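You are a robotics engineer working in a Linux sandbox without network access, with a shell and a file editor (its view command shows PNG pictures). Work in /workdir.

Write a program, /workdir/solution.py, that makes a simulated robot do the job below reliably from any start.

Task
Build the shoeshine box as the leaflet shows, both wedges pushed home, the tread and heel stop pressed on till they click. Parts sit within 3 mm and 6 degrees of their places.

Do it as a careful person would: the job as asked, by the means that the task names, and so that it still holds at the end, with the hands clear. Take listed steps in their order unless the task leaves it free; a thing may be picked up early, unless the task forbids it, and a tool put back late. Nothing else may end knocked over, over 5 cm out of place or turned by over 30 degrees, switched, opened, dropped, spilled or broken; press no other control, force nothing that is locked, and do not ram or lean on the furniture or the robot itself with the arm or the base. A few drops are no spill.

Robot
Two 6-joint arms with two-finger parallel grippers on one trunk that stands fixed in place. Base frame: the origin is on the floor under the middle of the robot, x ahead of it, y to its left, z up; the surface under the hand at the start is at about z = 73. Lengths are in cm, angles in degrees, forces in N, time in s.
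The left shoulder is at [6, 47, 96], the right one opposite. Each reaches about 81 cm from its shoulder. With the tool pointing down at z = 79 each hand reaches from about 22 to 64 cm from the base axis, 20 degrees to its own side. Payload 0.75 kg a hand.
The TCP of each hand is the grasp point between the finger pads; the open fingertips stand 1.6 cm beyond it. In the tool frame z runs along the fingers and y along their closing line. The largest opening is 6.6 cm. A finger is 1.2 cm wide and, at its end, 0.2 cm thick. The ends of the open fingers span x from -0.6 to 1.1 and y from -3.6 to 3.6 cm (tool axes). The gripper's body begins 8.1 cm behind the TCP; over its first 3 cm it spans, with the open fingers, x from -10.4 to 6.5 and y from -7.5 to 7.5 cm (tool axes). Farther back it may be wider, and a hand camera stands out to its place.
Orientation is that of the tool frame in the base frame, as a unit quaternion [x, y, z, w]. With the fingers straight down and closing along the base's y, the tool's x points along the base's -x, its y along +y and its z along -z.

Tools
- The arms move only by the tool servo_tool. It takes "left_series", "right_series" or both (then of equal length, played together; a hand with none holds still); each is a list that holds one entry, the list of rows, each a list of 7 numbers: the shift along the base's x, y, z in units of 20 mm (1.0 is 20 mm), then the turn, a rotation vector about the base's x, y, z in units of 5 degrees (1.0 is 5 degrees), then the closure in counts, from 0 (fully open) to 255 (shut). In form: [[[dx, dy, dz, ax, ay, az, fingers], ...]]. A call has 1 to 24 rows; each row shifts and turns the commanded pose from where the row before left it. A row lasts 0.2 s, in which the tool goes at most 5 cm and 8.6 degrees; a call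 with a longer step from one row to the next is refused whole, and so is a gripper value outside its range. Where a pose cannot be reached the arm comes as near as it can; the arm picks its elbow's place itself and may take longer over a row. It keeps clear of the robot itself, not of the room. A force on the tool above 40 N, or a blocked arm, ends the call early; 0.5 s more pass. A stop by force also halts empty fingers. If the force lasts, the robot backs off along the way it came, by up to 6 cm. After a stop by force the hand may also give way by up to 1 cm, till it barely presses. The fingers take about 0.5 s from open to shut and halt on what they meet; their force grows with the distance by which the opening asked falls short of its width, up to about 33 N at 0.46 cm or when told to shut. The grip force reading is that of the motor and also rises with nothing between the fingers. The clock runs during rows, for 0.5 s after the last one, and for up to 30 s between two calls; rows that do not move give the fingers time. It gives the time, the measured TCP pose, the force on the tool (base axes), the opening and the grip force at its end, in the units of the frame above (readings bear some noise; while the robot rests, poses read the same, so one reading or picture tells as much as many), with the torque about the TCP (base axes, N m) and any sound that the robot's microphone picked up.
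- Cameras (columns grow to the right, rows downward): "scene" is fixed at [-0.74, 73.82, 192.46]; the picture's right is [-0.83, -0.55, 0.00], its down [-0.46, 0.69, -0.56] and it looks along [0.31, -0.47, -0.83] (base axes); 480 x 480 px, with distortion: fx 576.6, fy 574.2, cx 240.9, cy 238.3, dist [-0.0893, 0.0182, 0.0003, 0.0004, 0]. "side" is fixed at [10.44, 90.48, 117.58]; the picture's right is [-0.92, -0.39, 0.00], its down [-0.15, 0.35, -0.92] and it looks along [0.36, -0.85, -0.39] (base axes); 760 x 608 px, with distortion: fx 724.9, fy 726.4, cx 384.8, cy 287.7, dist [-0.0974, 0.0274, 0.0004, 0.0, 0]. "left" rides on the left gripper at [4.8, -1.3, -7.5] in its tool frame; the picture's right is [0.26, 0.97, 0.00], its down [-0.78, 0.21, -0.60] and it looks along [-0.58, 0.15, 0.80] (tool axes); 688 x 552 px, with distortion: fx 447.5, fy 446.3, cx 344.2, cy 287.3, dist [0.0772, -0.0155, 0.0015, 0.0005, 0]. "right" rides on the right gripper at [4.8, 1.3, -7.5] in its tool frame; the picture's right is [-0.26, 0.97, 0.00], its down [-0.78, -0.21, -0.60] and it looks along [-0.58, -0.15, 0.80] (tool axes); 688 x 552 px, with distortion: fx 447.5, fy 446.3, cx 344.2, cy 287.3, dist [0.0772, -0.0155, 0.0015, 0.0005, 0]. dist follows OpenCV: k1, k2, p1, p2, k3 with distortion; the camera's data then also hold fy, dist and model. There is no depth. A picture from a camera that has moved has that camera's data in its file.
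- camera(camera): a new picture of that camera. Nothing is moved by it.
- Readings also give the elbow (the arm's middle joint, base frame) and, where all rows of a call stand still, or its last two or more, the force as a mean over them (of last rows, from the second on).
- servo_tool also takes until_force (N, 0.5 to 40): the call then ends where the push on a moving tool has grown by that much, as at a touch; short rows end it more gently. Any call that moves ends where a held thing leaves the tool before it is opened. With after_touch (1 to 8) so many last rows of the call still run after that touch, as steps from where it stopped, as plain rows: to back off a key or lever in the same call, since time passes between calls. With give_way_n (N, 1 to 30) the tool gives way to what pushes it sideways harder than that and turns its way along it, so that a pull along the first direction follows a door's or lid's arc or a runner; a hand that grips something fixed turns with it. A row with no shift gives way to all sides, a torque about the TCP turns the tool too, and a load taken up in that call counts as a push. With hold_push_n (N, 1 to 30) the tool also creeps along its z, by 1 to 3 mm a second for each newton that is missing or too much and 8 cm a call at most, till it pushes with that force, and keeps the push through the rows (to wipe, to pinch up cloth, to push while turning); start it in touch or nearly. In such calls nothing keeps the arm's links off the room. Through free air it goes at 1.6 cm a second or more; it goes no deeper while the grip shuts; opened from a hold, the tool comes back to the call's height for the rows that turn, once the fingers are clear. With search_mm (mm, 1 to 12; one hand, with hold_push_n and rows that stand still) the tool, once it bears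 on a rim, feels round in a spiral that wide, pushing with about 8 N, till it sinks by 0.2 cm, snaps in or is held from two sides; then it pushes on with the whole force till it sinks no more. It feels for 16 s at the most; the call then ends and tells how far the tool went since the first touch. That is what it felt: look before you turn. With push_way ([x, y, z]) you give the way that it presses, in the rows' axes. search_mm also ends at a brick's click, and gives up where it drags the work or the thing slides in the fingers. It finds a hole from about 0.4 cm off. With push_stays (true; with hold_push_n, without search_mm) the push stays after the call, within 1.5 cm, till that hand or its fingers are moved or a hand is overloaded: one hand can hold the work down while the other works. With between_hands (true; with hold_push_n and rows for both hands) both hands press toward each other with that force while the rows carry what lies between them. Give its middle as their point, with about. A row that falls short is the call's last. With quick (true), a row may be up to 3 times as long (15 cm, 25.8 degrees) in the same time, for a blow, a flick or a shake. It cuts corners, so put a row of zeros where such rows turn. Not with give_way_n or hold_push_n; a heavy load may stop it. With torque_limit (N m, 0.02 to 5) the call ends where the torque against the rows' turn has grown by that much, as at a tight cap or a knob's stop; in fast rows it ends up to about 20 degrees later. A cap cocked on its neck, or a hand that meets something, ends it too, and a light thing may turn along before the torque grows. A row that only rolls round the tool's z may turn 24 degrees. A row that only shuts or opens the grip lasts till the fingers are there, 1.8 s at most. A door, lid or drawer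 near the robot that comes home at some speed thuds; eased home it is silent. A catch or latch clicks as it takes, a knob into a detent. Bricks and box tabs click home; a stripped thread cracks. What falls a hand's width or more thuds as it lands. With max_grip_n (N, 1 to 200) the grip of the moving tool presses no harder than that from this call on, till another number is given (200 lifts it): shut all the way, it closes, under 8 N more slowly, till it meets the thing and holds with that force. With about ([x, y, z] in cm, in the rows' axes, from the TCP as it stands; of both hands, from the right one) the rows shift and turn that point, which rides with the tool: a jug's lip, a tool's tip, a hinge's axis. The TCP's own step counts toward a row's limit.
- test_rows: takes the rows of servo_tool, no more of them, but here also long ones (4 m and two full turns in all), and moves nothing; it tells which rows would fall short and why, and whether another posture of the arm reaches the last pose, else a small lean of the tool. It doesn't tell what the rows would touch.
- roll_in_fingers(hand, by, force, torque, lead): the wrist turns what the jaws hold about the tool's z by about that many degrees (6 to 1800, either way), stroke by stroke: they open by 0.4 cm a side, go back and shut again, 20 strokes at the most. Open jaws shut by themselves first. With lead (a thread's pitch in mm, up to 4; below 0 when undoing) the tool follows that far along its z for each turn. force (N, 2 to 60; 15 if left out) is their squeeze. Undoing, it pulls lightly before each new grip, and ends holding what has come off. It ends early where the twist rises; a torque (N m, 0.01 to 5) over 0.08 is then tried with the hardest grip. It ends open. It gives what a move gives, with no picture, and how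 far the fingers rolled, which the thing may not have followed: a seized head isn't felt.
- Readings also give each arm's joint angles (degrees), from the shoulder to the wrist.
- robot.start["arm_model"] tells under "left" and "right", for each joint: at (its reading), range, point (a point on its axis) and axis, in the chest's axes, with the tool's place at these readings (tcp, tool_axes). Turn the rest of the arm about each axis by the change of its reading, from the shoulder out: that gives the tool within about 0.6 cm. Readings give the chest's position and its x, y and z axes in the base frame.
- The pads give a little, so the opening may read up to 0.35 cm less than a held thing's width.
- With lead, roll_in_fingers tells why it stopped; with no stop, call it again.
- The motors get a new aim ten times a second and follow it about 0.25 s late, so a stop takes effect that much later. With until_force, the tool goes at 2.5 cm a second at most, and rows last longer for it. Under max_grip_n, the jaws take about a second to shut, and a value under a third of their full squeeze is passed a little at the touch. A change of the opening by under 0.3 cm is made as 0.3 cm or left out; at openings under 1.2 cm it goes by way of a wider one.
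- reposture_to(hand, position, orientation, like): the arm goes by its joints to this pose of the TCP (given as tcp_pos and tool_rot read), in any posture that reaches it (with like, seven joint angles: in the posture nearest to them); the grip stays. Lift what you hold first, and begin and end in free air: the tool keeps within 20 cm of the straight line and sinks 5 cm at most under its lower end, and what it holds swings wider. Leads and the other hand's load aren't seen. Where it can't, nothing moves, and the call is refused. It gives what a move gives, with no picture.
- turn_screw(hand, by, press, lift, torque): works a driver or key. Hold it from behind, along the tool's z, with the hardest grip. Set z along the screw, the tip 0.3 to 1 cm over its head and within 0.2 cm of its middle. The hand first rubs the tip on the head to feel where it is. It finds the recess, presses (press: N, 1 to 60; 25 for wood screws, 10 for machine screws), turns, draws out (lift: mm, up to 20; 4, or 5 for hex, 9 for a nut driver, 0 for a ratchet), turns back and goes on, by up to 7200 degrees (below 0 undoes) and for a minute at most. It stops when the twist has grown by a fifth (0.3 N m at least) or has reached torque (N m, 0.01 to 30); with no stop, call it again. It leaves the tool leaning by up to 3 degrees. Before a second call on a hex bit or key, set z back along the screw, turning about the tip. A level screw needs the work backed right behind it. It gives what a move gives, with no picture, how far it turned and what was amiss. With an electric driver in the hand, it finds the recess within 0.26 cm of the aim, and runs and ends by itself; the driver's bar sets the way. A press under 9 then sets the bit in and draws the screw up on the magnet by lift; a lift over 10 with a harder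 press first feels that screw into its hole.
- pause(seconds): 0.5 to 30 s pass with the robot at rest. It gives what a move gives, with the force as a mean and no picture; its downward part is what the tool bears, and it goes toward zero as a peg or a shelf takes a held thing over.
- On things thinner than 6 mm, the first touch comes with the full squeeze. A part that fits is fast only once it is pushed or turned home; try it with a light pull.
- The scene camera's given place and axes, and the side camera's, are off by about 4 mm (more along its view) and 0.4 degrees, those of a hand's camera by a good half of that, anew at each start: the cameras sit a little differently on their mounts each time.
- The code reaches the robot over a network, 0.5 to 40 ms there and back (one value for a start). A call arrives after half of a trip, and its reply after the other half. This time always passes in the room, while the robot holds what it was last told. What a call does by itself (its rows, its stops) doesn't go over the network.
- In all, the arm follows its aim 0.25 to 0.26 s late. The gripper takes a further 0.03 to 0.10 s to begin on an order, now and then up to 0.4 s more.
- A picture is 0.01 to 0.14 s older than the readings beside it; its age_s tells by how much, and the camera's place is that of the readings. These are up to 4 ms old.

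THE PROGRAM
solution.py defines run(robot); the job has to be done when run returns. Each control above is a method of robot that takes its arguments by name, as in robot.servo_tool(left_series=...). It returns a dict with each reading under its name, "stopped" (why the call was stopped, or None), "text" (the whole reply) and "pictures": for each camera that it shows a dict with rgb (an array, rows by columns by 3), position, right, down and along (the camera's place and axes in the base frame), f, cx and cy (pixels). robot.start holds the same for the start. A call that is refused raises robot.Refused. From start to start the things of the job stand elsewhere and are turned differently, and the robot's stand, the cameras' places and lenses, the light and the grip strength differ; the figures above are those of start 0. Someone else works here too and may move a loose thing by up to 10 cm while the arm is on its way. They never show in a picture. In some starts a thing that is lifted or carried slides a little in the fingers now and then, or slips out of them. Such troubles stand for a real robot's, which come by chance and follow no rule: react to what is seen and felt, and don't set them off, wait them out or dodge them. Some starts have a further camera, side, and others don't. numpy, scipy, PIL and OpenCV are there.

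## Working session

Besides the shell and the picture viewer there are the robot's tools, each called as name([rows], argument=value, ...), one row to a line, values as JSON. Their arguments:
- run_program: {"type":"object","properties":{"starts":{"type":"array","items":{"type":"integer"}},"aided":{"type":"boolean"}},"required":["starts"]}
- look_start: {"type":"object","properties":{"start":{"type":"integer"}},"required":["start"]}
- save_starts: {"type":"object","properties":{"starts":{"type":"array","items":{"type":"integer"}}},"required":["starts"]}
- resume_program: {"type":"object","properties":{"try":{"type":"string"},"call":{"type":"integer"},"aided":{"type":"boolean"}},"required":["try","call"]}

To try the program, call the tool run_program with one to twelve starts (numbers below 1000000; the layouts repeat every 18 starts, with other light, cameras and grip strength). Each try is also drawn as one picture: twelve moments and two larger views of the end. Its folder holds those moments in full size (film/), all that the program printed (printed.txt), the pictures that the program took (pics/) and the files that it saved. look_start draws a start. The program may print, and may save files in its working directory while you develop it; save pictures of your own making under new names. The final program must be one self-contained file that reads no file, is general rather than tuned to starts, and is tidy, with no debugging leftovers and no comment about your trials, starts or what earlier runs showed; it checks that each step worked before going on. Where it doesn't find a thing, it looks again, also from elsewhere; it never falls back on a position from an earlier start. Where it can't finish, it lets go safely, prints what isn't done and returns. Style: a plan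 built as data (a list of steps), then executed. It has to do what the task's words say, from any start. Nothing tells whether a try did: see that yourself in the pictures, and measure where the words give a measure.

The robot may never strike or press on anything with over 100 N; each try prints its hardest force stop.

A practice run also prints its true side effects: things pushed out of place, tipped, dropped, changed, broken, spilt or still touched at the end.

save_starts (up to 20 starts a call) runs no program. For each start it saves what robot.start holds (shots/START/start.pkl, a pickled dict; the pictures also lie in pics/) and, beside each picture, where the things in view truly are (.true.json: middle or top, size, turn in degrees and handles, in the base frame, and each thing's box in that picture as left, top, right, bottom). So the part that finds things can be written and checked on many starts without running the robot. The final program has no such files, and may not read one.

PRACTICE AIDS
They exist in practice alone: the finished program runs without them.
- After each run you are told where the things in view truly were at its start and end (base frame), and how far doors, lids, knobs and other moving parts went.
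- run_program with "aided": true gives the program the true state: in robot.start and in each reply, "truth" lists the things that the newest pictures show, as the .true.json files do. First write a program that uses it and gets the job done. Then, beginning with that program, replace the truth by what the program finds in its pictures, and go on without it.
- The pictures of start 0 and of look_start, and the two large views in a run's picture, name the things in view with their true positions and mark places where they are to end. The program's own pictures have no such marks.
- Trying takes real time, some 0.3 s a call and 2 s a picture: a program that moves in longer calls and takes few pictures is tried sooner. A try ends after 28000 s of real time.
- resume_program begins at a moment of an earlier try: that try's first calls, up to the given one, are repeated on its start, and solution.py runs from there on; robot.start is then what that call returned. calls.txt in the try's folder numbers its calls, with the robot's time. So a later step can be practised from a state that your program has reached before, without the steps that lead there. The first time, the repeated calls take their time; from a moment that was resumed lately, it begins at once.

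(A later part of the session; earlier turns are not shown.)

```bash
cd /workdir; bash dev/cut.sh 020_start22 50 260 | head -40; echo; bash dev/cut.sh 020_start22 505 580; echo ---25; bash dev/cut.sh 020_start25 660 760; echo ---20;  bash dev/cut.sh 020_start20 600 680; echo ---19; bash dev/cut.sh 020_start19 215 290
```

```text
 56 found side board 0.87 [25.12 39.55 77.42] [-0. 0. 1.]
 56 found floor 0.81 [49.22 4.12 73.87] [-0. -0. 1.]
 56 found bridge 0.92 [25.73 4.23 73.68] [0. -0. 1.]
 56 found fittings board 0.87 [41.28 -23.86 74.22] [0. -0. 1.]
 56 found footrest 0.88 [24. -26.16 73.65] [-0. -0. 1.]
 56 found wedge 0.91 [34.54 8.62 73.79] [0. 0. 1.]
 56 found wedge 0.85 [44.16 -41.3 73.75] [0. 0. 1.]
 56 found pillar 0.74 [32.49 -38.66 75.79] [-0. 0. 1.]
 56 found pillar 0.69 [55.96 -14.71 75.79] [-0. -0. 1.]
 56 found heel stop 0.71 [43.82 -15.81 75.09] [-0. 1. 0.]
 56 found tread 0.85 [44.13 -1. 75.42] [0. -0. 1.]
 56 ==== checkpoint lay the floor ready clock 109.1 cpu 59
 63 hint floor 0.91 [-0.02 0.05 -0.07]
 63 site 7.36 [41. 3.] 91.0 from [49.26 4.1 ] -84.53 to -89.0 False
 69 hint bridge 0.9 [-0.02 0.04 -0.05]
 69 rake bridge right [1.5 0.02 -0. ]
 86 hint bridge 0.87 [-0.04 0.18 0.03]
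 86 site 7.36 [41. 3.] 91.0 from [49.26 4.1 ] -84.53 to -89.0 False
 86 move aside wedge [34.54 8.62 73.79]
 92 hint wedge 0.93 [-0.02 0.02 -0.03]
 92 direct inf stop 7.58 [44.7 24.53 73. ]
 92 grasp left wedge 3.98 1.0 [-0.01 0.01 -1. ] [0. 0. -1.] [29.69 39.32 93.72 -0.68 45.43 29.07]
 94 fit 1 | wedge 1 84 0.97 [-0.02 0.06 -0.03 0.84 0.79 0.19]
 98 at grasp [0.03 -0. 0.07 -0.01 -0.03 0.17]
 99 closed 0.88 1.0 [0.12 -0.06 0.09 -0.04 -0.29 -0.04]
 103 fit 1 | wedge 1 66 0.96 [-0.02 0.02 0.03 -1.09 0.5 0.07]
 114 hint wedge 0.9 [0.08 -0.03 -0. ]
 114 site 5.86 [41. 3.] 91.0 from [49.26 4.1 ] -84.53 to -89.0 False
 114 move aside heel stop [43.82 -15.81 75.09]
 122 hint heel stop 0.74 [-0.03 0.15 -0.16]
 122 found heel stop 0.74 [43.79 -15.66 74.93] [-0. 1. -0.04]
 122 direct inf stop 8.66 [39.38 -38.21 73.64]
 122 grasp right heel stop 2.07 4.0 [-0.09 0.03 -1. ] [0. -0.13 -0.99] [19.5 26.68 119.94 -15.28 34.26 -63.84]
 124 fit 1 | heel stop 1 67 0.68 [-0.1 -0.03 -0.01 -0.13 -0.12 0.08]
 128 at grasp [-0. -0.03 -0.03 -0.01 0.13 0.03]
 129 closed 3.9 4.0 [0.02 -0.04 -0.02 -0.02 0.01 0.14]
 134 fit 1 | heel stop 1 72 0.81 [0.03 0.06 0.06 2.5 -0.57 -0.65]
 145 hint heel stop 0.72 [-0.01 -0.06 -0.04]
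 145 found heel stop 0.75 [39.36 -38.56 73.59] [0. 1. -0.]
 145 site 5.86 [41. 3.] 91.0 from [49.26 4.1 ] -84.53 to -89.0 False

 514 fit 9 | end board 3 1473 0.78 [0.01 -0. -0. 0.04 -0.04 -0.05] | side board 1 1150 0.83 [0. 0.01 -0.02 0.04 0.09 0.08]
 514 fit 9 | end board 1 230 0.78 [-0. 0.01 -0.01 0.04 -0.01 0.01] | end board 1 636 0.72 [-0. -0.02 -0.01 -0.09 0.15 -0.08] | side board 1 1151 0.83 [-0. -0.01 0. 0.01 -
 514 seen 3.95 [-0.02 0.02 -0.02 -0.02 -0.04 0.02]
 514 mouth 3.95 [-0.02 0.02 -0.02 -0.02 -0.04 0.02]
 515 pecked 2.7 [0. 0.04 0.02 0. 0.03 -0.02] [-9.6, 7.2, -3.8]
 516 pushed 1.65 [-0.04 -0.01 -0.02 -0.04 -0.04 0.02] [1.7, 0.0, -2.8]
 517 pushed 0.84 [0.06 0.04 0.03 0.06 0.07 -0.03] [-8.5, 8.7, -2.2]
 518 pushed -0.08 [-0.05 0.01 0.01 -0.05 -0.01 -0.01] [7.4, -7.4, -0.6]
 527 fit 4 | end board 3 421 0.75 [-0.01 0.01 0.04 0.02 0.01 -0.16] | side board 1 414 0.83 [-0.03 0.01 -0.01 0.03 0.1 -0.08]
 527 fit 4 | side board 1 422 0.81 [-0. 0. 0.01 -0.01 0.01 -0.01]
 527 MISFIT side board [-0.04 0.01 -0.1 -0.04 -0.04 -0.12] [0. -0.06 0.12]
 527 ==== checkpoint put in the side board no. 2 clock 1195.2 cpu 162
put in the side board no. 2: the side board is not where it was
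 528 ==== checkpoint put in the side board no. 2 clock 1197.3 cpu 167
---25
 666 fit 9 | end board 4 2200 0.64 [-0. 0.01 -0.02 0.02 -0.1 0.03] | side board 1 931 0.72 [0.03 0.04 0.07 0.18 -0.22 -0.04]
 666 fit 9 | end board 1 387 0.59 [0.02 0.05 -0. 0.2 0.06 0. ] | end board 1 638 0.66 [-0.03 -0.01 0.02 -0.02 0.19 -0.03] | side board 1 931 0.75 [0.01 -0. -0.02 0.04 0.0
 666 seen 3.78 [0.03 -0.09 0.08 0.03 -0.04 -0.08]
 668 mouth 3.86 [-0.04 -0.03 -0.01 -0.04 -0.05 0.01]
 669 pecked 2.84 [0.05 0.01 0.05 0.05 0.01 -0.05] [4.7, -7.1, -0.4]
 670 pushed 1.89 [0.13 0.07 0.03 0.13 0.08 -0.03] [0.0, 0.0, -1.5]
 671 pushed 1.02 [0.02 -0.01 0.03 0.02 0.02 -0.03] [-6.4, 6.8, -2.5]
 672 pushed 0.1 [0.08 0.03 0.03 0.08 0.08 -0.03] [1.5, -2.5, -2.0]
 673 pushed -0.09 [0.08 -0. 0.03 0.08 -0.01 -0.03] [-2.4, 3.1, -1.4]
 684 fit 4 | end board 4 1191 0.69 [0.04 0.02 0.03 0.02 -0.02 -0.15] | side board 1 397 0.85 [-0.03 -0. 0. -0.04 0.11 0.06]
 684 fit 4 | side board 1 400 0.85 [0.01 -0. -0. 0.01 0.03 0.01]
 684 MISFIT side board [0.04 0.05 -0.08 0.04 -0.04 -0.14] [0.07 -0.14 0.23]
 684 ==== checkpoint put in the divider no. 1 clock 1499.2 cpu 269
 692 hint divider 0.06 [-0.08 0.13 -0.02]
 692 found divider 0.45 None None
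put in the divider no. 1: the divider is not where it was
 692 ==== checkpoint put in the divider no. 1 clock 1519.1 cpu 278
 747 hint end board 0.77 [0.07 0.01 -0.04]
 747 stock [('end board', (0.73), 437), ('end board', (0.75), 345), ('floor', (0.81), 690), ('side board', (0.79), 475), ('side board', (0.77), 550)]
 747 stock []
 747 hint bridge 0.91 [0. -0.02 -0.03]
 747 hint fittings board 0.77 [0. 0. -0.01]
 747 hint footrest 0.8 [0. -0. -0.01]
 747 hint divider 0.65 [0. 0.01 -0.01]
 747 found divider 0.45 None None
 747 hint wedge 0.88 [0. 0. 0.01]
 747 hint wedge 0.92 [-0. 0. -0.]
 747 hint pillar 0.65 [0. -0. 0.01]
 747 found pillar 0.65 [55.27 -21.48 75.8 ] [-0. -0. 1.]
 747 hint pillar 0.62 [0.01 0. 0. ]
 747 found pillar 0.69 [31.7 -24.5 75.8] [0. 0. 1.]
 747 hint heel stop 0.75 [0. 0.01 0.01]
 747 found heel stop 0.76 [44.53 -20.35 73.74] [-0. 1. -0.]
 747 hint tread 0.92 [-0.01 0.01 0. ]
 747 ==== checkpoint put in the divider no. 1 clock 1640.2 cpu 314
 753 hint divider 0.13 [-0. 0.27 -0.03]
 753 found divider 0.45 None None
put in the divider no. 1: the divider is not where it was
 753 ==== checkpoint put in the divider no. 1 clock 1680.9 cpu 322
---20
 600 pushed 1.95 [0.02 0.02 -0.05 0.02 -0. 0.05] [-7.7, 10.1, -2.3]
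 601 pushed 1.37 [-0.04 -0.02 -0.04 -0.04 -0.11 0.04] [3.5, -5.5, 0.0]
 602 pushed 0.64 [0.04 0.06 -0. 0.04 -0.04 0. ] [-0.8, 1.1, -0.9]
 603 pushed 0.21 [-0.07 -0.05 -0.04 -0.07 -0.09 0.04] [1.0, -0.5, -0.7]
 604 pushed -0.02 [0.05 0.05 -0. 0.05 -0.06 0. ] [-6.4, 7.8, -3.2]
 614 fit 4 | side board 4 1247 0.72 [0.04 0.07 -0. 0.03 0.19 0.02] | side board 1 437 0.80 [0.07 0.02 -0.17 -0.04 0.1 -0.13]
 614 fit 4 | side board 1 443 0.80 [-0.03 0.01 0.01 0.01 -0.01 0.06]
 614 MISFIT side board [0.03 0.08 -0.13 0.03 0.01 -0.15] [0.17 -0.06 0.19]
 614 ==== checkpoint put in the divider no. 1 clock 1362.5 cpu 149
put in the divider no. 1: the divider is not where it was
 615 ==== checkpoint put in the divider no. 1 clock 1364.5 cpu 155
 669 hint side board 0.79 [-0.02 -0.07 -0.04]
 669 stock [('side board', (0.79), 542), ('side board', (0.8), 540), ('end board', (0.79), 406), ('end board', (0.79), 419), ('floor', (0.84), 674)]
 669 hint divider 0.87 [-0.02 0.07 0.06]
 669 stock [('divider', (0.91), 313), ('divider', (0.91), 272)]
 669 hint bridge 0.9 [-0. -0. -0.01]
 669 hint fittings board 0.91 [-0.01 0. -0.01]
 669 hint footrest 0.84 [-0.01 -0.01 -0. ]
 669 hint wedge 0.92 [-0. 0.01 -0.01]
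 669 hint wedge 0.91 [-0.01 -0. 0. ]
 669 hint pillar 0.62 [-0.01 -0. 0. ]
 669 found pillar 0.79 [34. -39.8 75.8] [-0. -0. 1.]
 669 hint pillar 0.53 [-0. -0. -0.]
 669 found pillar 0.67 [53.6 -26.02 75.81] [-0. -0. 1.]
 669 hint heel stop 0.66 [-0.07 -0.08 0.16]
 669 found heel stop 0.67 [28.15 -21.1 74.59] [0. 0.16 0.99]
 669 hint tread 0.86 [-0.01 -0.01 0.01]
 669 ==== checkpoint put in the divider no. 1 clock 1486.0 cpu 184
 676 hint divider 0.91 [-0.01 0.01 0.01]
 676 grasp left divider 4.73 0.9 [0. -0.5 -0.87] [0.5 0.04 -0.87] [63.21 59.46 46.5 -32.68 63.96 -103.1 ]
 678 fit 1 | divider 1 49 0.99 [-0.02 -0. -0. -0.01 0. 0.01]
---19
 225 fit 4 | floor 1 373 0.84 [0. -0.06 0. -0. 0.03 0.04] | end board 1 502 0.78 [-0.06 0.41 -0.11 0.78 0.04 -0.07]
 225 fit 4 | end board 1 505 0.78 [-0.01 0. 0.01 0.02 0.02 0.05]
 225 MISFIT end board [-0.01 -0.01 0.17 -0.01 0.01 0.17] [0. 0.03 -0.09]
 225 ==== checkpoint put in the end board no. 2 clock 529.6 cpu 83
 232 hint end board 0.22 [-0.03 -0.24 -0. ]
 232 found end board 0.45 None None
put in the end board no. 2: the end board is not where it was
 232 ==== checkpoint put in the end board no. 2 clock 547.4 cpu 87
 286 hint end board 0.87 [0. -0.01 0.03]
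 286 stock [('end board', (0.83), 493), ('floor', (0.84), 830)]
 286 hint side board 0.67 [0.01 0.01 -0.02]
 286 stock [('side board', (0.86), 453), ('side board', (0.84), 451), ('divider', (0.92), 284), ('divider', (0.91), 302), ('end board', (0.14), 335)]
 286 hint bridge 0.92 [-0.04 0.02 0.03]
 286 hint fittings board 0.82 [0.01 -0.01 -0.02]
 286 hint footrest 0.82 [0.02 -0.01 0.03]
 286 hint end board 0.1 [-0.08 0.68 0.05]
 286 found end board 0.45 None None
 286 hint wedge 0.92 [-0. -0.01 0.04]
 286 hint wedge 0.87 [-0.02 -0.03 0. ]
 286 hint pillar 0.63 [-0.01 -0.01 0.01]
 286 found pillar 0.67 [57.31 -15.88 75.77] [-0. 0. 1.]
 286 hint pillar 0.39 [-0.01 -0. 0. ]
 286 found pillar 0.65 [65.97 -24.84 75.84] [0. 0. 1.]
 286 hint heel stop 0.72 [0. -0.04 0.01]
 286 found heel stop 0.72 [58.24 -29.43 75.1 ] [0.01 1. 0.03]
 286 hint tread 0.89 [0. -0.01 0.02]
 286 ==== checkpoint put in the end board no. 2 clock 660.7 cpu 127
put in the end board no. 2: the end board is not found
 286 ==== checkpoint put in the end board no. 2 clock 660.7 cpu 127
```

```bash
cd /workdir; cat > /tmp/t1.py <<'E'
exec(open('/workdir/dev/lab.py').read())
for run,n,kind in (('020_start22',527,SIDE),('020_start20',614,DIVIDER)):
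    shop=ck(run,n)
    print(run,[(a.side,a.q,a.tool[:3,3]) for a in shop.arms])
    L=logof(run); print(L[n+1][0],list(L[n+1][1]))
    for part in shop.loose(kind):
        arm=min(shop.arms,key=lambda a: np.linalg.norm(a.linkage.shoulder - part.middle)); other=shop.rig.other(arm)
        q,c=vantages(shop.scene,arm,other,part.middle,(18,24,30))
        print(part.middle,arm.side,len(q),np.linalg.norm(other.tool[:3,3]-part.middle), ball_gap(bulk(arm,arm.q),bulk(other,other.q)), shop.scene.room(arm,arm.q[None],6.6,shop.scene.things))
        print([route(shop.scene,arm,qq,other) is not None for qq in q[::len(q)//8+1]])
E
python /tmp/t1.py; bash dev/cut.sh 020_start22 145 260 | head -20; python - <<'E'
exec(open('/workdir/dev/lab.py').read())
track('020_start22','floor',0,260); track('020_start19','end board',0,290); track('020_start25','divider',0,760)
E
```

```text
020_start22 [('left', array([ 39.86,  46.24,  60.58,  18.55,  57.37, -55.13]), array([48.36,  4.5 , 85.24])), ('right', array([ 72.53,  43.4 ,  70.62, -46.46,  57.89,  89.29]), array([35.24,  2.5 , 86.11]))]
servo_tool ['left_series']
[25.15 39.6  77.29] left 124 39.444010361407244 4.213873148984597 [2.14]
[False, False, False, False, False, False, True, True]
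020_start20 [('left', array([ 54.62,  45.64,  57.45,   1.62,  70.79, 146.19]), array([38.77,  0.53, 86.12])), ('right', array([ 78.72,  34.9 ,  89.89, -42.87,  61.64, 105.74]), array([26.53, -1.73, 84.61]))]
servo_tool ['left_series']
[41.19 28.42 77.24] left 148 34.32435597645235 2.9141361588975 [3.14]
[False, False, False, False, False, False, False, False]
[46.59 28.44 77.27] left 141 36.969309846224405 2.9141361588975 [3.14]
[False, False, False, False, False, False, False, False]
 145 hint heel stop 0.72 [-0.01 -0.06 -0.04]
 145 found heel stop 0.75 [39.36 -38.56 73.59] [0. 1. -0.]
 145 site 5.86 [41. 3.] 91.0 from [49.26 4.1 ] -84.53 to -89.0 False
 145 move aside tread [44.13 -1. 75.42]
 154 hint tread 0.62 [-0.02 0.06 -0.02]
 154 found tread 0.62 [44.12 -0.94 75.4 ] [-0. 0.02 1. ]
 154 direct inf stop 6.17 [36.87 -19.9 75.4 ]
 154 grasp right tread 1.08 4.4 [0.35 0.15 -0.92] [-0.37 0.09 -0.92] [34.2 39.64 91.38 14.8 63.7 34.92]
 156 fit 1 | tread 1 94 0.72 [0.02 -0.06 0.03 0.18 0. 0.01]
 165 at grasp [0.02 0.08 0.09 0.4 -0.12 0.03]
 166 closed 3.4 4.4 [0.08 0.06 0.14 0.29 -0.26 0.11]
 171 fit 1 | tread 1 57 0.38 [0.11 -0.03 -0. -0.45 -1.82 -0.16]
 184 hint tread 0.78 [0.01 -0.05 -0.1 ]
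 184 found tread 0.79 [36.87 -19.95 75.25] [-0. 0. 1.]
 184 site 4.36 [41. 3.] 91.0 from [49.26 4.1 ] -84.53 to -89.0 False
 184 drag left 0.09 13 [-0. -0. -1. 47.79 17.1 75.18]
 187 fit 1 | floor 1 70 0.91 [0.01 -0.03 -0. 0.01 -0.02 0.01]
 193 at grasp [0.03 -0.05 0.04 -0.05 -0.05 -0.01]
 194 closed 1.82 1.84 [0.03 -0.04 0.04 -0.05 -0.05 -0.01]
 205 hint floor 0.36 [0.2 0.08 -0.07]
8 box floor [49.9, 4.1, 73.8] -84.0 0
201 box floor [43.5, 3.8, 73.8] -84.0 0
203 box floor [50.9, 6.1, 73.8] -79.0 0
8 end board [52.4, 35.7, 83.2] -82.0 0
8 end board [57.8, 36.4, 83.2] -82.0 0
98 end board [52.3, 36.4, 83.2] -82.0 0
182 end board [43.8, -8.4, 85.8] -175.0 1
196 end board [43.7, -8.6, 84.6] -176.0 0
218 end board [43.7, -8.6, 82.9] -175.0 0
8 divider [37.7, 30.4, 77.3] -107.0 0
8 divider [42.9, 28.8, 77.3] -107.0 0
626 divider [37.8, 30.4, 77.3] -107.0 3
```

```bash
cd /workdir; cat > dev/pecks.py <<'E'
import glob,sys,os,re,collections
S=collections.defaultdict(list)
for d in sorted(x for p in sys.argv[1:] for x in glob.glob('/workdir/runs/'+p+'*')):
    cur=None;n=0
    for l in open(d+'/out.txt'):
        if '==== checkpoint' in l:
            if cur and n: S[cur].append(str(n)+bad)
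            cur=re.sub(r' no\. \d','',l.split('checkpoint ')[1].split(' clock')[0]); n=0; bad=''
        if ' pecked' in l: n+=1
        if 'does not go in' in l or 'not sit right' in l: bad='!'
    if cur and n: S[cur].append(str(n)+bad)
for k,v in S.items(): print(k,' '.join(v))
E
python dev/pecks.py 016 017 018 019 020; bash dev/cut.sh 020_start20 1426 1790 "fit\|hint\|found\|stock" 220 | grep -v "seen\|mouth" | sed -n 1,60p
```

```text
put in the end board 6 1 4 4 5 2 1 5 2 1 2 5 10! 1 10! 1 3 10! 1 1 1
put in the side board 1 1 1 1 10! 10! 10! 1 1 1 1 1 1 1 1 1 1
put in the divider 1 1 3 1 1 3 1 1 1 1
put in the bridge 2 1 1 4 1
put in the wedge 1 1 1 1 1 2
put in the pillar 1 2 1 1
put in the footrest 1 1
put in the tread 2 1
put in the heel stop 1 1
put in the heel stop: the heel stop is not where it was
1426 ==== checkpoint put in the heel stop clock 3087.0 cpu 290
1480 ==== checkpoint put in the heel stop clock 3201.2 cpu 303
1490 grasp right heel stop 5.73 4.0 [-0.04 -0.28 -0.96] [-0.08 0.96 -0.26] [23.26 33.27 92.25 91.1 67.3 58.09]
1501 at grasp [-0.02 -0.04 -0.08 0. 0.09 -0.18]
1502 closed 3.91 4.0 [-0.01 -0.03 -0.07 0. 0.09 -0.18]
1531 pecked 0.17 [-0.07 -0.11 0. -0.07 -0.11 -0. ] [3.4, 1.5, -1.6]
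1532 pushed 0.15 [-0.08 -0.12 -0.01 -0.08 -0.13 0.01] [0.7, 0.5, 0.5]
1533 pushed 0.14 [-0.14 -0.18 -0.01 -0.14 -0.18 0.01] [5.5, 1.4, 2.3]
1542 MISFIT heel stop [-0.13 -0.14 0.03 -0.13 -0.12 0.06] [-0.05 0.61 -0.43]
1542 ==== checkpoint press on the tread and the heel stop clock 3337.0 cpu 316
1544 poke left [0.2 -0.17 -0.97] [0.96 -0.15 0.22] [48.69 32.72 60.89 -4.2 70.87 -52.77]
1545 poke right [0.09 0.49 -0.87] [-0.98 0.17 0. ] [36.64 26.88 73.37 25.65 60.61 -49.96]
1557 lean 5 [(0.04), (-0.07)] [([0.05, 0.04, -0.04]), ([-0.02, -0.03, 0.07])] [[8.7, -9.8, 10.4], [5.0, 3.2, 8.0]] None
1558 lean 10 [(0.05), (-0.01)] [([0.07, 0.05, -0.05]), ([0.01, -0.14, 0.01])] [[5.1, -6.1, 13.4], [4.2, 3.0, 11.6]] None
1559 lean 15 [(0.08), (0.01)] [([0.05, 0.07, -0.08]), ([-0. , -0.14, -0.01])] [[-0.7, 0.9, 12.1], [5.4, 3.7, 16.2]] None
1560 lean 20 [(0.14), (0.03)] [([0.01, 0.09, -0.14]), ([-0. , -0.16, -0.03])] [[4.4, -5.2, 17.7], [1.2, 1.0, 17.0]] None
1561 lean 24 [(0.15), (0.04)] [([-0.04, 0.12, -0.15]), ([-0. , -0.13, -0.04])] [[-2.4, 3.0, 15.0], [8.4, 6.3, 23.7]] None
1562 heard snap
1562 lean 28 [(0.2), (0.04)] [([-0.06, 0.08, -0.2 ]), ([-0.05, -0.14, -0.04])] [[-6.2, 7.8, 15.3], [-0.8, -0.1, 22.7]] None
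1563 lean 28 [(0.2), (0.04)] [([-0.06, 0.09, -0.2 ]), ([-0.05, -0.13, -0.04])] [[1.9, -3.3, 21.7], [-1.1, 0.4, 22.2]] None
1564 lean 31 [(0.21), (0.06)] [([-0.05, 0.04, -0.21]), ([-0.06, -0.18, -0.06])] [[4.8, -5.7, 25.4], [-4.8, -2.5, 22.9]] None
1565 lean 31 [(0.22), (0.08)] [([-0.04, 0.04, -0.22]), ([-0.08, -0.21, -0.08])] [[4.1, -5.1, 25.4], [-2.0, -0.4, 24.5]] None
1566 lean 34 [(0.23), (0.09)] [([-0.04, 0.09, -0.23]), ([-0.07, -0.16, -0.09])] [[-4.6, 4.3, 23.0], [11.8, 8.9, 31.7]] None
1567 lean 34 [(0.22), (0.07)] [([-0.05, 0.1 , -0.22]), ([-0.06, -0.13, -0.07])] [[-3.7, 5.6, 22.4], [11.3, 8.7, 30.5]] None
1581 MISFIT tread [0.2 0.06 0.04 0.2 0.04 0.05] [0.55 0.17 0.25]
1590 MISFIT heel stop [-0.11 -0.12 0.06 -0.11 -0.08 0.07] [0.95 0.26 -0.81]
press on the tread and the heel stop: the tread or the heel stop is not home
1590 ==== checkpoint press on the tread and the heel stop clock 3437.3 cpu 320
1643 ==== checkpoint press on the tread and the heel stop clock 3552.8 cpu 326
1643 poke left [0.2 -0.17 -0.97] [0.96 -0.15 0.22] [48.77 32.51 61.5 -4.23 70.47 -52.66]
1643 poke right [0.09 0.49 -0.87] [-0.98 0.17 0. ] [36.65 26.53 73.96 25.7 60.38 -50.06]
1656 lean 5 [(0.0), (-0.0)] [([-0.02, 0.01, -0. ]), ([-0.06, -0.16, 0. ])] [[4.5, -5.0, 8.1], [-2.2, -2.2, 6.0]] None
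1657 lean 10 [(0.03), (0.04)] [([-0.03, 0.12, -0.03]), ([-0.03, -0.16, -0.04])] [[-7.2, 9.0, 3.5], [3.2, 1.5, 11.7]] None
1658 lean 15 [(0.05), (0.08)] [([-0.02, 0.09, -0.05]), ([0. , -0.22, -0.08])] [[4.7, -5.8, 13.4], [2.5, 0.7, 13.9]] None
1659 lean 20 [(0.06), (0.13)] [([-0.03, 0.07, -0.06]), ([0.03, -0.27, -0.13])] [[1.4, -2.3, 15.7], [-1.4, -0.5, 15.1]] None
1660 lean 24 [(0.07), (0.13)] [([-0.04, 0.07, -0.07]), ([0.02, -0.28, -0.13])] [[4.5, -5.9, 20.0], [-7.9, -5.7, 16.6]] None
1661 lean 28 [(0.08), (0.14)] [([-0.04, 0.08, -0.08]), ([-0. , -0.25, -0.14])] [[2.8, -3.9, 21.5], [-3.0, -2.3, 22.2]] None
1662 lean 28 [(0.08), (0.16)] [([-0.03, 0.08, -0.08]), ([0. , -0.25, -0.16])] [[-0.6, 1.9, 20.1], [-4.0, -2.5, 22.0]] None
1663 lean 31 [(0.08), (0.16)] [([-0.03, 0.08, -0.08]), ([0. , -0.25, -0.16])] [[4.1, -4.6, 24.5], [1.3, 0.5, 26.9]] None
1664 lean 31 [(0.08), (0.16)] [([-0.03, 0.12, -0.08]), ([0.02, -0.25, -0.16])] [[4.2, -4.7, 24.5], [1.9, 1.3, 27.5]] None
1665 lean 34 [(0.08), (0.16)] [([-0.03, 0.13, -0.08]), ([0.02, -0.25, -0.16])] [[1.6, -2.7, 25.2], [0.3, 0.8, 28.2]] None
1666 lean 34 [(0.08), (0.17)] [([-0.03, 0.13, -0.08]), ([0.01, -0.26, -0.17])] [[1.9, -2.1, 26.0], [1.3, 1.2, 27.9]] None
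1680 MISFIT tread [0.18 -0.01 -0.01 0.18 -0.01 -0.02] [-0.29 -0.06 0.02]
1689 MISFIT heel stop [-0.1 -0.13 0.08 -0.09 -0.02 0.05] [1.5 -0.62 -2.25]
press on the tread and the heel stop: the tread or the heel stop is not home
1689 ==== checkpoint press on the tread and the heel stop clock 3645.3 cpu 330
1742 ==== checkpoint press on the tread and the heel stop clock 3756.7 cpu 337
1742 poke left [0.2 -0.17 -0.97] [0.96 -0.15 0.22] [48.73 32.38 61.74 -4.22 70.36 -52.7 ]
1742 poke right [0.09 0.49 -0.87] [-0.98 0.17 0. ] [36.71 26.65 73.69 25.64 60.5 -49.92]
1752 lean 5 [(-0.01), (-0.06)] [([-0.12, -0.02, 0.01]), ([0.02, -0.03, 0.06])] [[4.2, -4.3, 6.4], [6.3, 2.7, 9.4]] None
1753 lean 10 [(0.03), (0.0)] [([-0.11, -0.02, -0.03]), ([0.03, -0.11, -0. ])] [[-4.1, 4.8, 6.6], [-6.3, -5.2, 8.1]] None
1754 lean 15 [(0.04), (0.04)] [([-0.09, -0.04, -0.04]), ([0.04, -0.13, -0.04])] [[4.8, -6.5, 15.4], [4.0, 3.0, 16.3]] None
1755 lean 20 [(0.05), (0.1)] [([-0.06, -0.02, -0.05]), ([0.06, -0.13, -0.1 ])] [[4.0, -4.2, 16.3], [0.1, 0.1, 17.8]] None
1756 lean 24 [(0.06), (0.11)] [([-0.07, -0.01, -0.06]), ([0.05, -0.12, -0.11])] [[8.1, -11.2, 22.5], [1.9, 0.5, 22.3]] None
1757 lean 28 [(0.05), (0.12)] [([-0.08, 0.05, -0.05]), ([0.07, -0.06, -0.12])] [[-7.6, 8.9, 16.7], [4.6, 2.1, 23.7]] None
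1758 lean 28 [(0.05), (0.12)] [([-0.1 , 0.04, -0.05]), ([0.07, -0.06, -0.12])] [[-7.3, 9.0, 16.9], [4.8, 3.3, 24.1]] None
1759 lean 31 [(0.05), (0.11)] [([-0.12, -0.03, -0.05]), ([0.03, -0.15, -0.11])] [[1.1, -1.7, 23.7], [-8.2, -5.3, 20.8]] None
1760 lean 31 [(0.06), (0.11)] [([-0.14, -0. , -0.06]), ([-0.02, -0.14, -0.11])] [[-5.8, 6.4, 19.2], [-0.9, -0.8, 24.8]] None
1761 lean 34 [(0.07), (0.13)] [([-0.11, 0.01, -0.07]), ([0.02, -0.13, -0.13])] [[2.9, -3.0, 27.0], [6.6, 6.2, 30.5]] None
```

```bash
cd /workdir; cat > /tmp/t2.py <<'E'
exec(open('/workdir/dev/lab.py').read())
run='020_start20'
track(run,'heel',1480,1790,tol=0.05); track(run,'footrest',1480,1790,tol=0.05); track(run,'tread',1300,1790,tol=0.05)
for n,m in ((1542,1567),(1643,1666),(1742,1761)):
    shop=ck(run,n); h=shop.built(HEEL)[0]; f=shop.built(FOOTREST)[0]
    r=logof(run)[m][2]; tool=shop.rig.calibration['right'].forward(readq(r,'right'))
    print('belief heel',h.middle,'seat',carry(f.pose,(-7.6,0,1.9)),'tips',carry(tool,TIP_CORNERS).ravel(), r['right_opening'])
shop=ck(run,1786)
V=views(run,shop.rig.calibration,1575,1790)
h=shop.built(HEEL)[0]
ims=[]
for k,v in V.items():
    if np.linalg.norm(v.eye-h.middle)<26 and v.shows(np.array([h.middle+Z*0.9]),shop.box[:0])[0] and (1575<k<1591 or k>1770):
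        ims.append(label(cv2.resize(crop(v,v.rgb[...,::-1].copy(),h.middle,75),None,fx=2.4,fy=2.4,interpolation=cv2.INTER_CUBIC),k))
sheet(ims[:12],4)
E
python /tmp/t2.py; python - <<'E'
exec(open('/workdir/dev/lab.py').read())
track('019_start17','heel',0,9999,tol=0.05); track('019_start17','footrest',0,9999,tol=0.05);track('019_start17','tread',0,9999,tol=0.05)
E
grep "lean\|heard\|poke" runs/019_start17/out.txt | sed 's/np.float64//g; s/array//g; s/  */ /g' | cut -c1-170
```

```text
1483 brass heel stop [41.1, -24.5, 73.7] -96.0 90
1507 brass heel stop [45.6, -7.4, 97.2] -86.0 2
1510 brass heel stop [45.6, -7.4, 97.3] -86.0 2
1516 brass heel stop [45.6, -7.0, 95.7] -85.0 1
1523 brass heel stop [45.6, -7.0, 95.7] -86.0 1
1525 brass heel stop [45.7, -7.0, 95.7] -86.0 1
1537 brass heel stop [45.8, -6.9, 94.6] -86.0 0
1572 brass heel stop [45.6, -6.9, 94.6] -85.0 0
1671 brass heel stop [45.7, -6.8, 94.6] -85.0 0
1767 brass heel stop [45.6, -6.8, 94.6] -85.0 0
1483 footrest [45.0, 0.6, 93.6] 95.0 0
1572 footrest [45.0, 0.7, 93.6] 95.0 0
1301 rubber tread [26.4, 4.7, 73.8] -168.0 0
1379 rubber tread [44.6, 5.3, 97.1] -85.0 0
1386 rubber tread [44.6, 5.3, 97.2] -85.0 0
1392 rubber tread [44.6, 5.6, 95.3] -85.0 2
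1395 rubber tread [44.6, 5.5, 95.4] -85.0 2
1397 rubber tread [44.7, 5.5, 95.5] -85.0 2
1411 rubber tread [44.6, 5.5, 94.4] -85.0 0
1537 rubber tread [44.6, 5.6, 94.4] -84.0 0
1572 rubber tread [44.5, 5.7, 94.2] -85.0 0
belief heel [46.09 -6.82 94.55] seat [45.98 -6.96 94.92] tips [46.11 -6.46 96.16 45.94 -7.45 95.6 ] 0.0
belief heel [45.96 -6.93 94.54] seat [45.92 -6.97 94.95] tips [46.04 -6.69 96.06 45.88 -7.67 95.49] 0.0
belief heel [45.95 -6.86 94.58] seat [45.94 -6.9  94.95] tips [46.06 -6.47 96.13 45.9  -7.46 95.57] 0.0
28 brass heel stop [43.2, -4.3, 94.5] -87.0 0
28 footrest [42.7, 3.2, 93.6] 94.0 0
28 rubber tread [42.3, 8.2, 94.2] 95.0 0
1397 poke left [ 0.13 -0.22 -0.97] [ 0.01 0.97 -0.22] [43.49 23.24 75.97 9.29 64.86 47.91]
1399 poke right [ 0.2 0.17 -0.97] [-0.02 0.99 0.17] [51.42 33.16 59.63 -6.63 71.44 53.11]
1408 lean 5 [(0.1), (-0.02)] [([-0.07, 0.04, -0.1 ]), ([-0.06, -0.09, 0.02])] [[-1.0, 1.5, 4.6], [6.2, 8.3, 6.9]] [] None
1409 lean 10 [(0.14), (0.06)] [([-0.08, -0.01, -0.14]), ([-0.12, -0.12, -0.06])] [[0.7, -0.9, 10.9], [0.1, 0.5, 6.2]] [] None
1410 lean 15 [(0.19), (0.08)] [([-0.11, -0.06, -0.19]), ([-0.16, -0.18, -0.08])] [[-5.8, 6.0, 9.4], [-8.4, -10.8, 4.9]] [] None
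1411 lean 20 [(0.25), (0.11)] [([-0.1 , -0.06, -0.25]), ([-0.12, -0.18, -0.11])] [[-7.5, 7.4, 13.4], [-7.6, -9.6, 10.4]] [] None
1412 lean 24 [(0.32), (0.09)] [([-0.09, -0.06, -0.32]), ([-0.16, -0.13, -0.09])] [[-5.5, 4.4, 17.2], [-8.0, -9.7, 12.9]] ['heard: snap'] None
1413 lean 28 [(0.33), (0.16)] [([-0.1 , -0.1 , -0.33]), ([-0.1 , -0.19, -0.16])] [[-2.9, 2.9, 23.6], [-0.9, -0.2, 18.1]] ['heard: snap', 'heard: snap'] None
1414 lean 28 [(0.33), (0.18)] [([-0.1 , -0.12, -0.33]), ([-0.09, -0.2 , -0.18])] [[1.9, -0.7, 24.4], [2.0, 2.0, 19.9]] ['heard: snap', 'heard: snap'] None
1415 lean 31 [(0.34), (0.19)] [([-0.07, -0.12, -0.34]), ([-0.06, -0.21, -0.19])] [[0.8, -1.0, 25.2], [0.3, 0.3, 21.8]] ['heard: snap', 'heard: snap'] None
1416 lean 31 [(0.34), (0.19)] [([-0.07, -0.12, -0.34]), ([-0.06, -0.21, -0.19])] [[5.2, -6.0, 29.2], [2.7, 3.5, 24.3]] ['heard: snap', 'heard: snap'] None
1417 lean 31 [(0.34), (0.19)] [([-0.07, -0.12, -0.34]), ([-0.06, -0.21, -0.19])] [[5.3, -5.2, 29.2], [2.0, 3.0, 24.0]] ['heard: snap', 'heard: snap'] None
```

View /tmp/a.png

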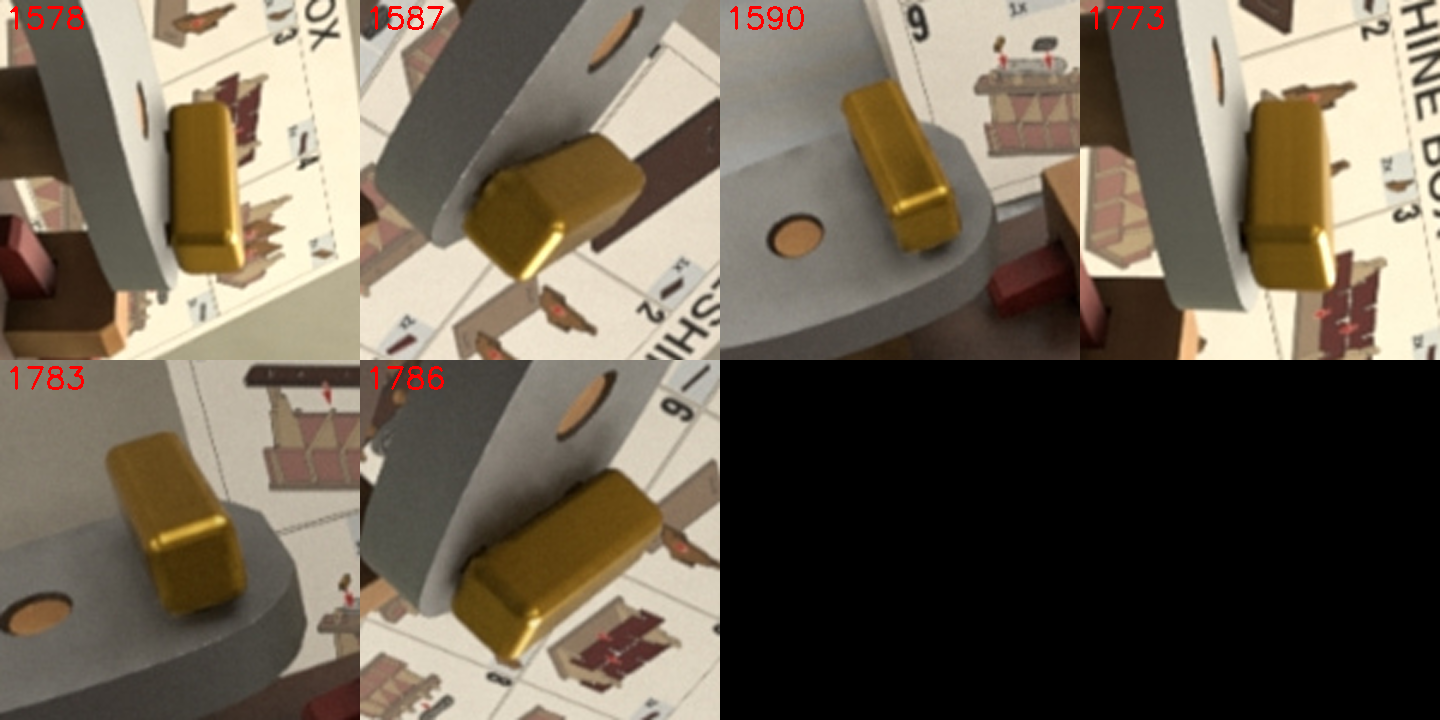

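```bash
cd /workdir
bash dev/cut.sh 020_start22 885 900; bash dev/cut.sh 020_start26 640 700 fit; cat > /tmp/t3.py <<'E'
exec(open('/workdir/dev/lab.py').read())
shop=ck('020_start22',895)
for t in shop.scene.things: print(t.kind.name,t.middle,round(heading(t.pose)))
seat=SEATS[WEDGE][0]; pose,shifts=approach(WEDGE,target(shop,WEDGE,seat))
for part in shop.loose(WEDGE):
    tr=best_transfer(shop,part,pose,shifts); print(part.middle,tr.cost)
    if not tr.arm: continue
    arm=tr.arm; g=backed(tr.start@tr.grasp.pose); q=arm.solve(g); print(arm.side,g[:3,2],g[:3,1],q,tr.grasp.opening,arm.opening)
    for o in (6.6,tr.grasp.opening): print(o,shop.scene.room(arm,q[None],o,shop.scene.things))
    for t in shop.scene.things: print('  ',t.kind.name,shop.scene.room(arm,q[None],6.6,[t]))
    for l in (1,2,3,5,8,12): 
        qq=arm.solve(shifted(g,l*Z)); print(l,shop.scene.room(arm,qq[None],6.6,shop.scene.things),strain(qq))
E
python /tmp/t3.py
```

```text
 888 fit 4 | side board 7 1138 0.76 [0.03 -0.03 0.01 -0. 0.04 -0.08] | bridge 1 479 0.83 [0. 0.15 -0.03 0.59 -0.06 -0. ]
 888 fit 4 | bridge 1 484 0.83 [0. 0.01 -0.01 0.01 0.01 -0.01]
 888 MISFIT bridge [-0.1 -0.07 0.05 -0.1 -0.06 0.01] [-0.28 -0.11 -0.01]
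 888 ==== checkpoint put in the wedge no. 1 clock 1935.8 cpu 219
 895 hint wedge 0.97 [-0.03 0.01 -0.12]
 895 grasp left wedge 5.05 1.0 [-0. 0. -1.] [0. 0. -1.] [39.62 23.09 86.06 -0.68 69.31 132.26]
put in the wedge no. 1: the left arm finds no way
 896 ==== checkpoint put in the wedge no. 1 clock 1958.4 cpu 222
 640 pushed 0.11 [0.03 0.03 0.08 0.03 0.08 -0.08] [-9.2, -8.8, -3.1]
 641 pushed 0.09 [0.17 -0.01 0.12 0.17 0.04 -0.12] [5.0, 5.2, 1.5]
 642 pushed 0.1 [0.09 -0.02 0.16 0.1 0.05 -0.16] [-7.8, -10.2, -2.7]
 652 MISFIT bridge [0.01 -0.05 0.04 0.01 0.01 0.04] [0.16 0.01 -0.14]
 652 ==== checkpoint put in the wedge no. 1 clock 1479.0 cpu 181
 658 hint wedge 0.92 [-0.04 -0.03 -0.03]
 658 direct inf stop 8.71 [27.01 -5.64 73. ]
 658 grasp right wedge 4.35 1.0 [-0.01 0.01 -1. ] [0. 0. -1.] [64.06 44.14 84.14 1.63 51.15 -20.42]
 666 at grasp [0.02 0.06 0.01 -0. -0.12 0.28]
 667 closed 0.87 1.0 [0.05 0.04 0.03 -0.11 -0.17 -0.13]
put in the wedge no. 1: the right arm finds no way
 672 ==== checkpoint put in the wedge no. 1 clock 1532.1 cpu 190
 698 hint side board 0.83 [0.05 0.01 -0.05]
 698 stock [('side board', (0.88), 235), ('side board', (0.81), 170), ('divider', (0.91), 138), ('divider', (0.91), 133), ('end board', (0.83), 36), ('end board', (0.82),
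 698 stock []
 698 hint footrest 0.0 [0. 0. 0.]
 698 found footrest 0.45 None None
 698 hint wedge 0.0 [0. 0. 0.]
 698 found wedge 0.45 None None
 698 hint pillar 0.0 [0. 0. 0.]
 698 found pillar 0.45 None None
 698 hint pillar 0.0 [0. 0. 0.]
 698 found pillar 0.45 None None
 698 hint heel stop 0.0 [0. 0. 0.]
 698 found heel stop 0.45 None None
 698 hint tread 0.0 [0. 0. 0.]
 698 found tread 0.45 None None
 698 ==== checkpoint put in the wedge no. 1 clock 1587.3 cpu 231
put in the wedge no. 1: the right arm finds no way
 Insertion(shop, arm, seat).run()
 699 ==== checkpoint put in the wedge no. 1 clock 1618.3 cpu 231
side board [48.31  3.68 78.1 ] 93
end board [41.46 14.88 82.96] -177
end board [42.79 -8.14 82.95] -176
floor [42.18  3.38 73.76] 93
side board [35.91  3.   78.07] 93
divider [41.91  7.09 78.14] -177
divider [42.3  -0.49 78.13] -177
rack [38.6  40.36 74.59] -87
bridge [42.2   3.26 88.84] 93
fittings board [ 41.32 -23.95  74.21] -84
footrest [ 24.02 -26.24  73.61] -93
wedge [44.81 24.5  73.86] -180
wedge [ 44.15 -41.28  73.75] -126
pillar [ 32.49 -38.64  75.78] 113
pillar [ 55.97 -14.69  75.78] 140
heel stop [ 39.39 -38.6   73.67] 0
tread [ 36.83 -20.01  75.3 ] -14
[44.81 24.5  73.86] 3.756930814675859
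left [-0.01  0.   -1.  ] [-0.  1.  0.] [28.66 36.3  88.57 -0.46 54.13 28.  ] 2.6 6.6
6.6 [0.9]
2.6 [0.9]
   side board [1.46]
   end board [1.83]
   end board [4.]
   floor [4.]
   side board [4.]
   divider [4.]
   divider [4.]
   rack [4.]
   bridge [0.9]
   fittings board [4.]
   footrest [4.]
   wedge [4.]
   wedge [4.]
   pillar [4.]
   pillar [4.]
   heel stop [4.]
   tread [4.]
1 [0.9] 0.0
2 [0.96] 0.0
3 [0.8] 0.0
5 [0.4] 0.0
8 [1.2] 0.0
12 [2.83] 0.0
[ 44.15 -41.28  73.75] inf
```

```bash
cd /workdir; bash dev/cut.sh 020_start21 56 440 "fit\|hint\|at grasp\|closed\|found" | head -50; python - <<'E'
exec(open('/workdir/dev/lab.py').read())
s=ck('020_start21',434)
print(s.scene.surroundings.edge)
for t in s.scene.things: print(t.kind.name,t.middle,round(heading(t.pose)))
E
bash dev/cut.sh 020_start20 56 145 | head -30;  bash dev/cut.sh 020_start26 56 115 | head -30
```

```text
 56 ==== checkpoint lay the floor ready clock 110.0 cpu 60
 64 site 40.37 [46.4 -1. ] 91.0 from [56.87 -2.11] -91.13 to -89.0 True
 64 move aside tread [53.47 -15.04 75.42]
 72 direct inf stop 5.88 [52.56 -36.67 75.42]
 72 grasp right tread 0.54 4.4 [0.26 -0.03 -0.97] [0.09 0.24 -0.97] [6.92 36.31 95.89 19.05 42.6 106.75]
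 104 site 38.87 [46.4 -1. ] 91.0 from [56.87 -2.11] -91.13 to -89.0 True
 104 move aside bridge [34.89 -6.83 73.69]
 111 direct inf stop 7.54 [32.67 25.52 73. ]
 111 grasp left bridge 3.3 5.5 [-0.01 -0.38 -0.92] [0. 0.38 -0.92] [47.87 34.25 108.92 -17.59 55.16 -26.26]
 141 site 34.87 [46.4 -1. ] 91.0 from [56.87 -2.11] -91.13 to -89.0 False
 141 drag right 0.98 13 [0.5 -0.01 -0.87 56.03 -15.18 75.18]
 166 site 30.03 [46.4 -1. ] 91.0 from [48.3 -1.83] -94.39 to -89.0 False
 166 drag right 0.14 13 [0.26 -0.02 -0.97 47.3 -14.87 75.38]
 187 site 30.23 [46.4 -1. ] 91.0 from [48.01 -1.74] -93.7 to -89.0 False
 187 drag right 0.14 13 [0.26 -0.02 -0.97 47.17 -14.8 75.38]
 208 site 31.87 [46.4 -1. ] 91.0 from [47.75 -1.78] -91.86 to -89.0 False
 208 drag right 0.14 13 [0.26 -0.01 -0.97 47.34 -14.85 75.38]
 232 site 31.87 [46.4 -1. ] 91.0 from [47.52 -1.68] -90.83 to -89.0 False
 232 drag right 0.14 13 [0.26 -0. -0.97 47.33 -14.76 75.37]
 254 site 31.67 [46.4 -1. ] 91.0 from [47.52 -1.72] -90.75 to -89.0 False
 254 drag right 0.14 13 [0.26 -0. -0.97 47.36 -14.8 75.37]
 274 site 31.87 [46.4 -1. ] 91.0 from [47.45 -1.68] -91.01 to -89.0 False
 274 drag right 0.14 13 [0.26 -0. -0.97 47.23 -14.76 75.36]
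 294 site 30.03 [46.4 -1. ] 91.0 from [47.31 -1.42] -90.57 to -89.0 False
 294 drag right 0.14 13 [0.26 -0. -0.97 47.19 -14.5 75.37]
 313 site 30.03 [46.4 -1. ] 91.0 from [47.27 -1.51] -90.64 to -89.0 False
 313 drag right 0.14 13 [0.26 -0. -0.97 47.14 -14.59 75.38]
 333 site 30.03 [46.4 -1. ] 91.0 from [47.21 -1.49] -90.66 to -89.0 False
 333 drag right 0.14 13 [0.26 -0. -0.97 47.07 -14.57 75.35]
 353 site 30.03 [46.4 -1. ] 91.0 from [47.2 -1.53] -90.67 to -89.0 False
 353 drag right 0.14 13 [0.26 -0. -0.97 47.05 -14.61 75.37]
 374 site 30.03 [46.4 -1. ] 91.0 from [47.16 -1.45] -90.82 to -89.0 False
 374 drag right 0.14 13 [0.26 -0. -0.97 46.98 -14.53 75.38]
 394 site 30.03 [46.4 -1. ] 91.0 from [47.18 -1.43] -90.76 to -89.0 False
 394 drag right 0.14 13 [0.26 -0. -0.97 47.01 -14.51 75.37]
 415 site 30.03 [46.4 -1. ] 91.0 from [47.15 -1.5 ] -90.77 to -89.0 False
 415 drag right 0.14 13 [0.26 -0. -0.97 46.98 -14.58 75.37]
lay the floor ready: the floor does not get to its site
 434 ==== checkpoint lay the floor ready clock 1000.6 cpu 110
29.6
side board [43.11 28.58 77.29] -100
side board [48.44 27.61 77.29] -100
divider [53.76 26.66 77.29] -100
divider [59.08 25.69 77.29] -100
end board [64.46 24.73 83.29] -100
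end board [69.77 23.77 83.25] -100
rack [56.44 26.13 74.6 ] -100
floor [47.18 -1.47 73.82] -91
bridge [32.68 25.55 73.73] 90
fittings board [ 56.55 -41.18  74.22] -90
footrest [ 36.07 -52.46  73.6 ] -89
wedge [ 43.96 -37.04  73.81] 138
wedge [ 51.3  -23.34  73.81] -61
pillar [ 33.51 -32.5   75.8 ] -59
pillar [ 44.41 -29.23  75.82] -35
heel stop [ 39.39 -36.01  73.69] -89
tread [ 52.6  -36.79  75.31] 70
 56 found side board 0.83 [30.39 28.36 77.25] [0. 0. 1.]
 56 found floor 0.88 [51.28 2.8 73.89] [-0. -0. 1.]
 56 found bridge 0.89 [29.99 -4.92 73.64] [0. 0. 1.]
 56 found fittings board 0.9 [47.07 -40.98 74.26] [0. 0. 1.]
 56 found footrest 0.84 [27.56 -41.91 73.66] [0. -0. 1.]
 56 found wedge 0.91 [44.48 -12.25 73.79] [0. 0. 1.]
 56 found wedge 0.9 [44.6 -26.94 73.83] [0. 0. 1.]
 56 found pillar 0.75 [34.01 -39.81 75.81] [0. -0. 1.]
 56 found pillar 0.67 [53.63 -26.04 75.79] [0. 0. 1.]
 56 found heel stop 0.56 [28.24 -20.93 74.3 ] [-0. 0. 1.]
 56 found tread 0.82 [23.38 -38.77 73.79] [-0.05 0.41 0.91]
 56 ==== checkpoint lay the floor ready clock 109.8 cpu 62
 64 hint floor 0.94 [-0.01 0.04 -0.09]
 64 site 13.61 [45. 2.] 86.0 from [51.26 2.83] -4.22 to -94.0 False
 64 move aside wedge [44.48 -12.25 73.79]
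 75 hint wedge 0.97 [-0.02 0.04 -0.01]
 75 direct inf stop 13.51 [23.19 0.29 73. ]
 75 grasp right wedge 4.02 1.0 [0.04 0.26 -0.97] [-0.15 0.21 -0.97] [60.81 41.19 92.12 22.56 43.28 103.93]
 78 fit 1 | wedge 1 72 0.95 [0.02 -0.06 -0.03 0.19 0.86 -0.03]
 83 at grasp [-0.07 0.04 0.03 0.1 0.13 0.02]
 84 closed 0.87 1.0 [-0.04 0.08 0.05 0.1 -0.03 -0. ]
 88 fit 1 | wedge 1 47 0.98 [-0.03 0.04 0.03 0.43 -0.31 -0.18]
 103 hint wedge 0.92 [-0.13 0.12 0.03]
 103 site 12.11 [45. 2.] 86.0 from [51.26 2.83] -4.22 to -94.0 False
 103 drag left 1.08 13 [-0. 0. -1. 38.2 3.58 75.16]
 106 fit 1 | floor 1 70 0.87 [-0.05 -0.01 0.01 -0.03 -0.01 0.1 ]
 111 at grasp [0.07 0.02 -0.04 0.08 0.01 -0.09]
 112 closed 1.83 1.84 [0.02 -0.03 -0.03 0.08 0.01 -0.09]
 124 hint floor 0.21 [0.2 -0.21 -0.03]
 124 found floor 0.49 [47.9 4.25 73.75] [-0. -0. 1.]
 56 found side board 0.87 [33.65 27.27 77.59] [0. 0. 1.]
 56 found floor 0.85 [58.45 6.79 73.98] [-0. 0. 1.]
 56 found bridge 0.93 [35.03 -9.05 73.77] [0. -0. 1.]
 56 found fittings board 0.84 [51.83 -42.36 74.26] [-0. 0. 1.]
 56 found footrest 0.75 [32.71 -40.81 73.62] [-0. 0. 1.]
 56 found wedge 0.91 [50.45 -21.33 73.83] [0. -0. 1.]
 56 found wedge 0.92 [44.72 -27.77 73.8 ] [0. -0. 1.]
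 56 found pillar 0.7 [50.76 -27.53 75.81] [-0. 0. 1.]
 56 found pillar 0.45 [57.06 -44.71 76.78] [0. 0. 1.]
 56 found heel stop 0.58 [43.47 -47.6 75. ] [-0.05 0.99 0.14]
 56 found tread 0.92 [30.42 -39.9 74.87] [-0. 0. 1.]
 56 ==== checkpoint lay the floor ready clock 109.8 cpu 76
 65 hint floor 0.92 [-0.09 0.02 -0.09]
 65 site 24.94 [41.3 -3. ] 96.0 from [58.32 6.73] 168.86 to 96.0 True
 65 move aside bridge [35.02 -9.1 73.69]
 75 hint bridge 0.84 [0. -0.04 0.01]
 75 direct inf stop 3.04 [27.8 -3. 73. ]
 75 grasp right bridge 1.19 5.5 [0. 0. -1.] [0. 0. -1.] [63.4 45.03 82.04 1.63 52.35 -21.08]
 77 fit 1 | bridge 1 160 0.96 [0.01 0.03 0.01 0.04 0. -0.06]
 81 at grasp [-0.06 0.01 0.06 -0.13 0.06 0.02]
 82 closed 5.43 5.5 [-0.02 -0.02 0.07 -0.13 0.06 0.18]
 88 fit 1 | bridge 1 115 0.95 [-0.03 0.24 0.02 -0.15 0.36 0.01]
 100 hint bridge 0.93 [0.06 -0.01 0.04]
 100 site 20.94 [41.3 -3. ] 96.0 from [58.32 6.73] 168.86 to 96.0 False
 100 drag left 8.61 13 [-0.25 -0.22 -0.94 45.65 9.22 75.26]
 104 fit 1 | floor 1 94 0.94 [-0. 0. -0.03 -0. -0.03 0.06]
 109 at grasp [0.14 0.08 0.19 0.12 -0.15 0.29]
 110 closed 1.98 1.84 [0.13 0.05 0.19 -0.18 -0.25 -0.17]
lay the floor ready: the left arm stopped: stopped in row 4 (left hand): the held thing left the tool; the commanded pose is now the measured one
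 115 ==== checkpoint lay the floor ready clock 292.5 cpu 92
```

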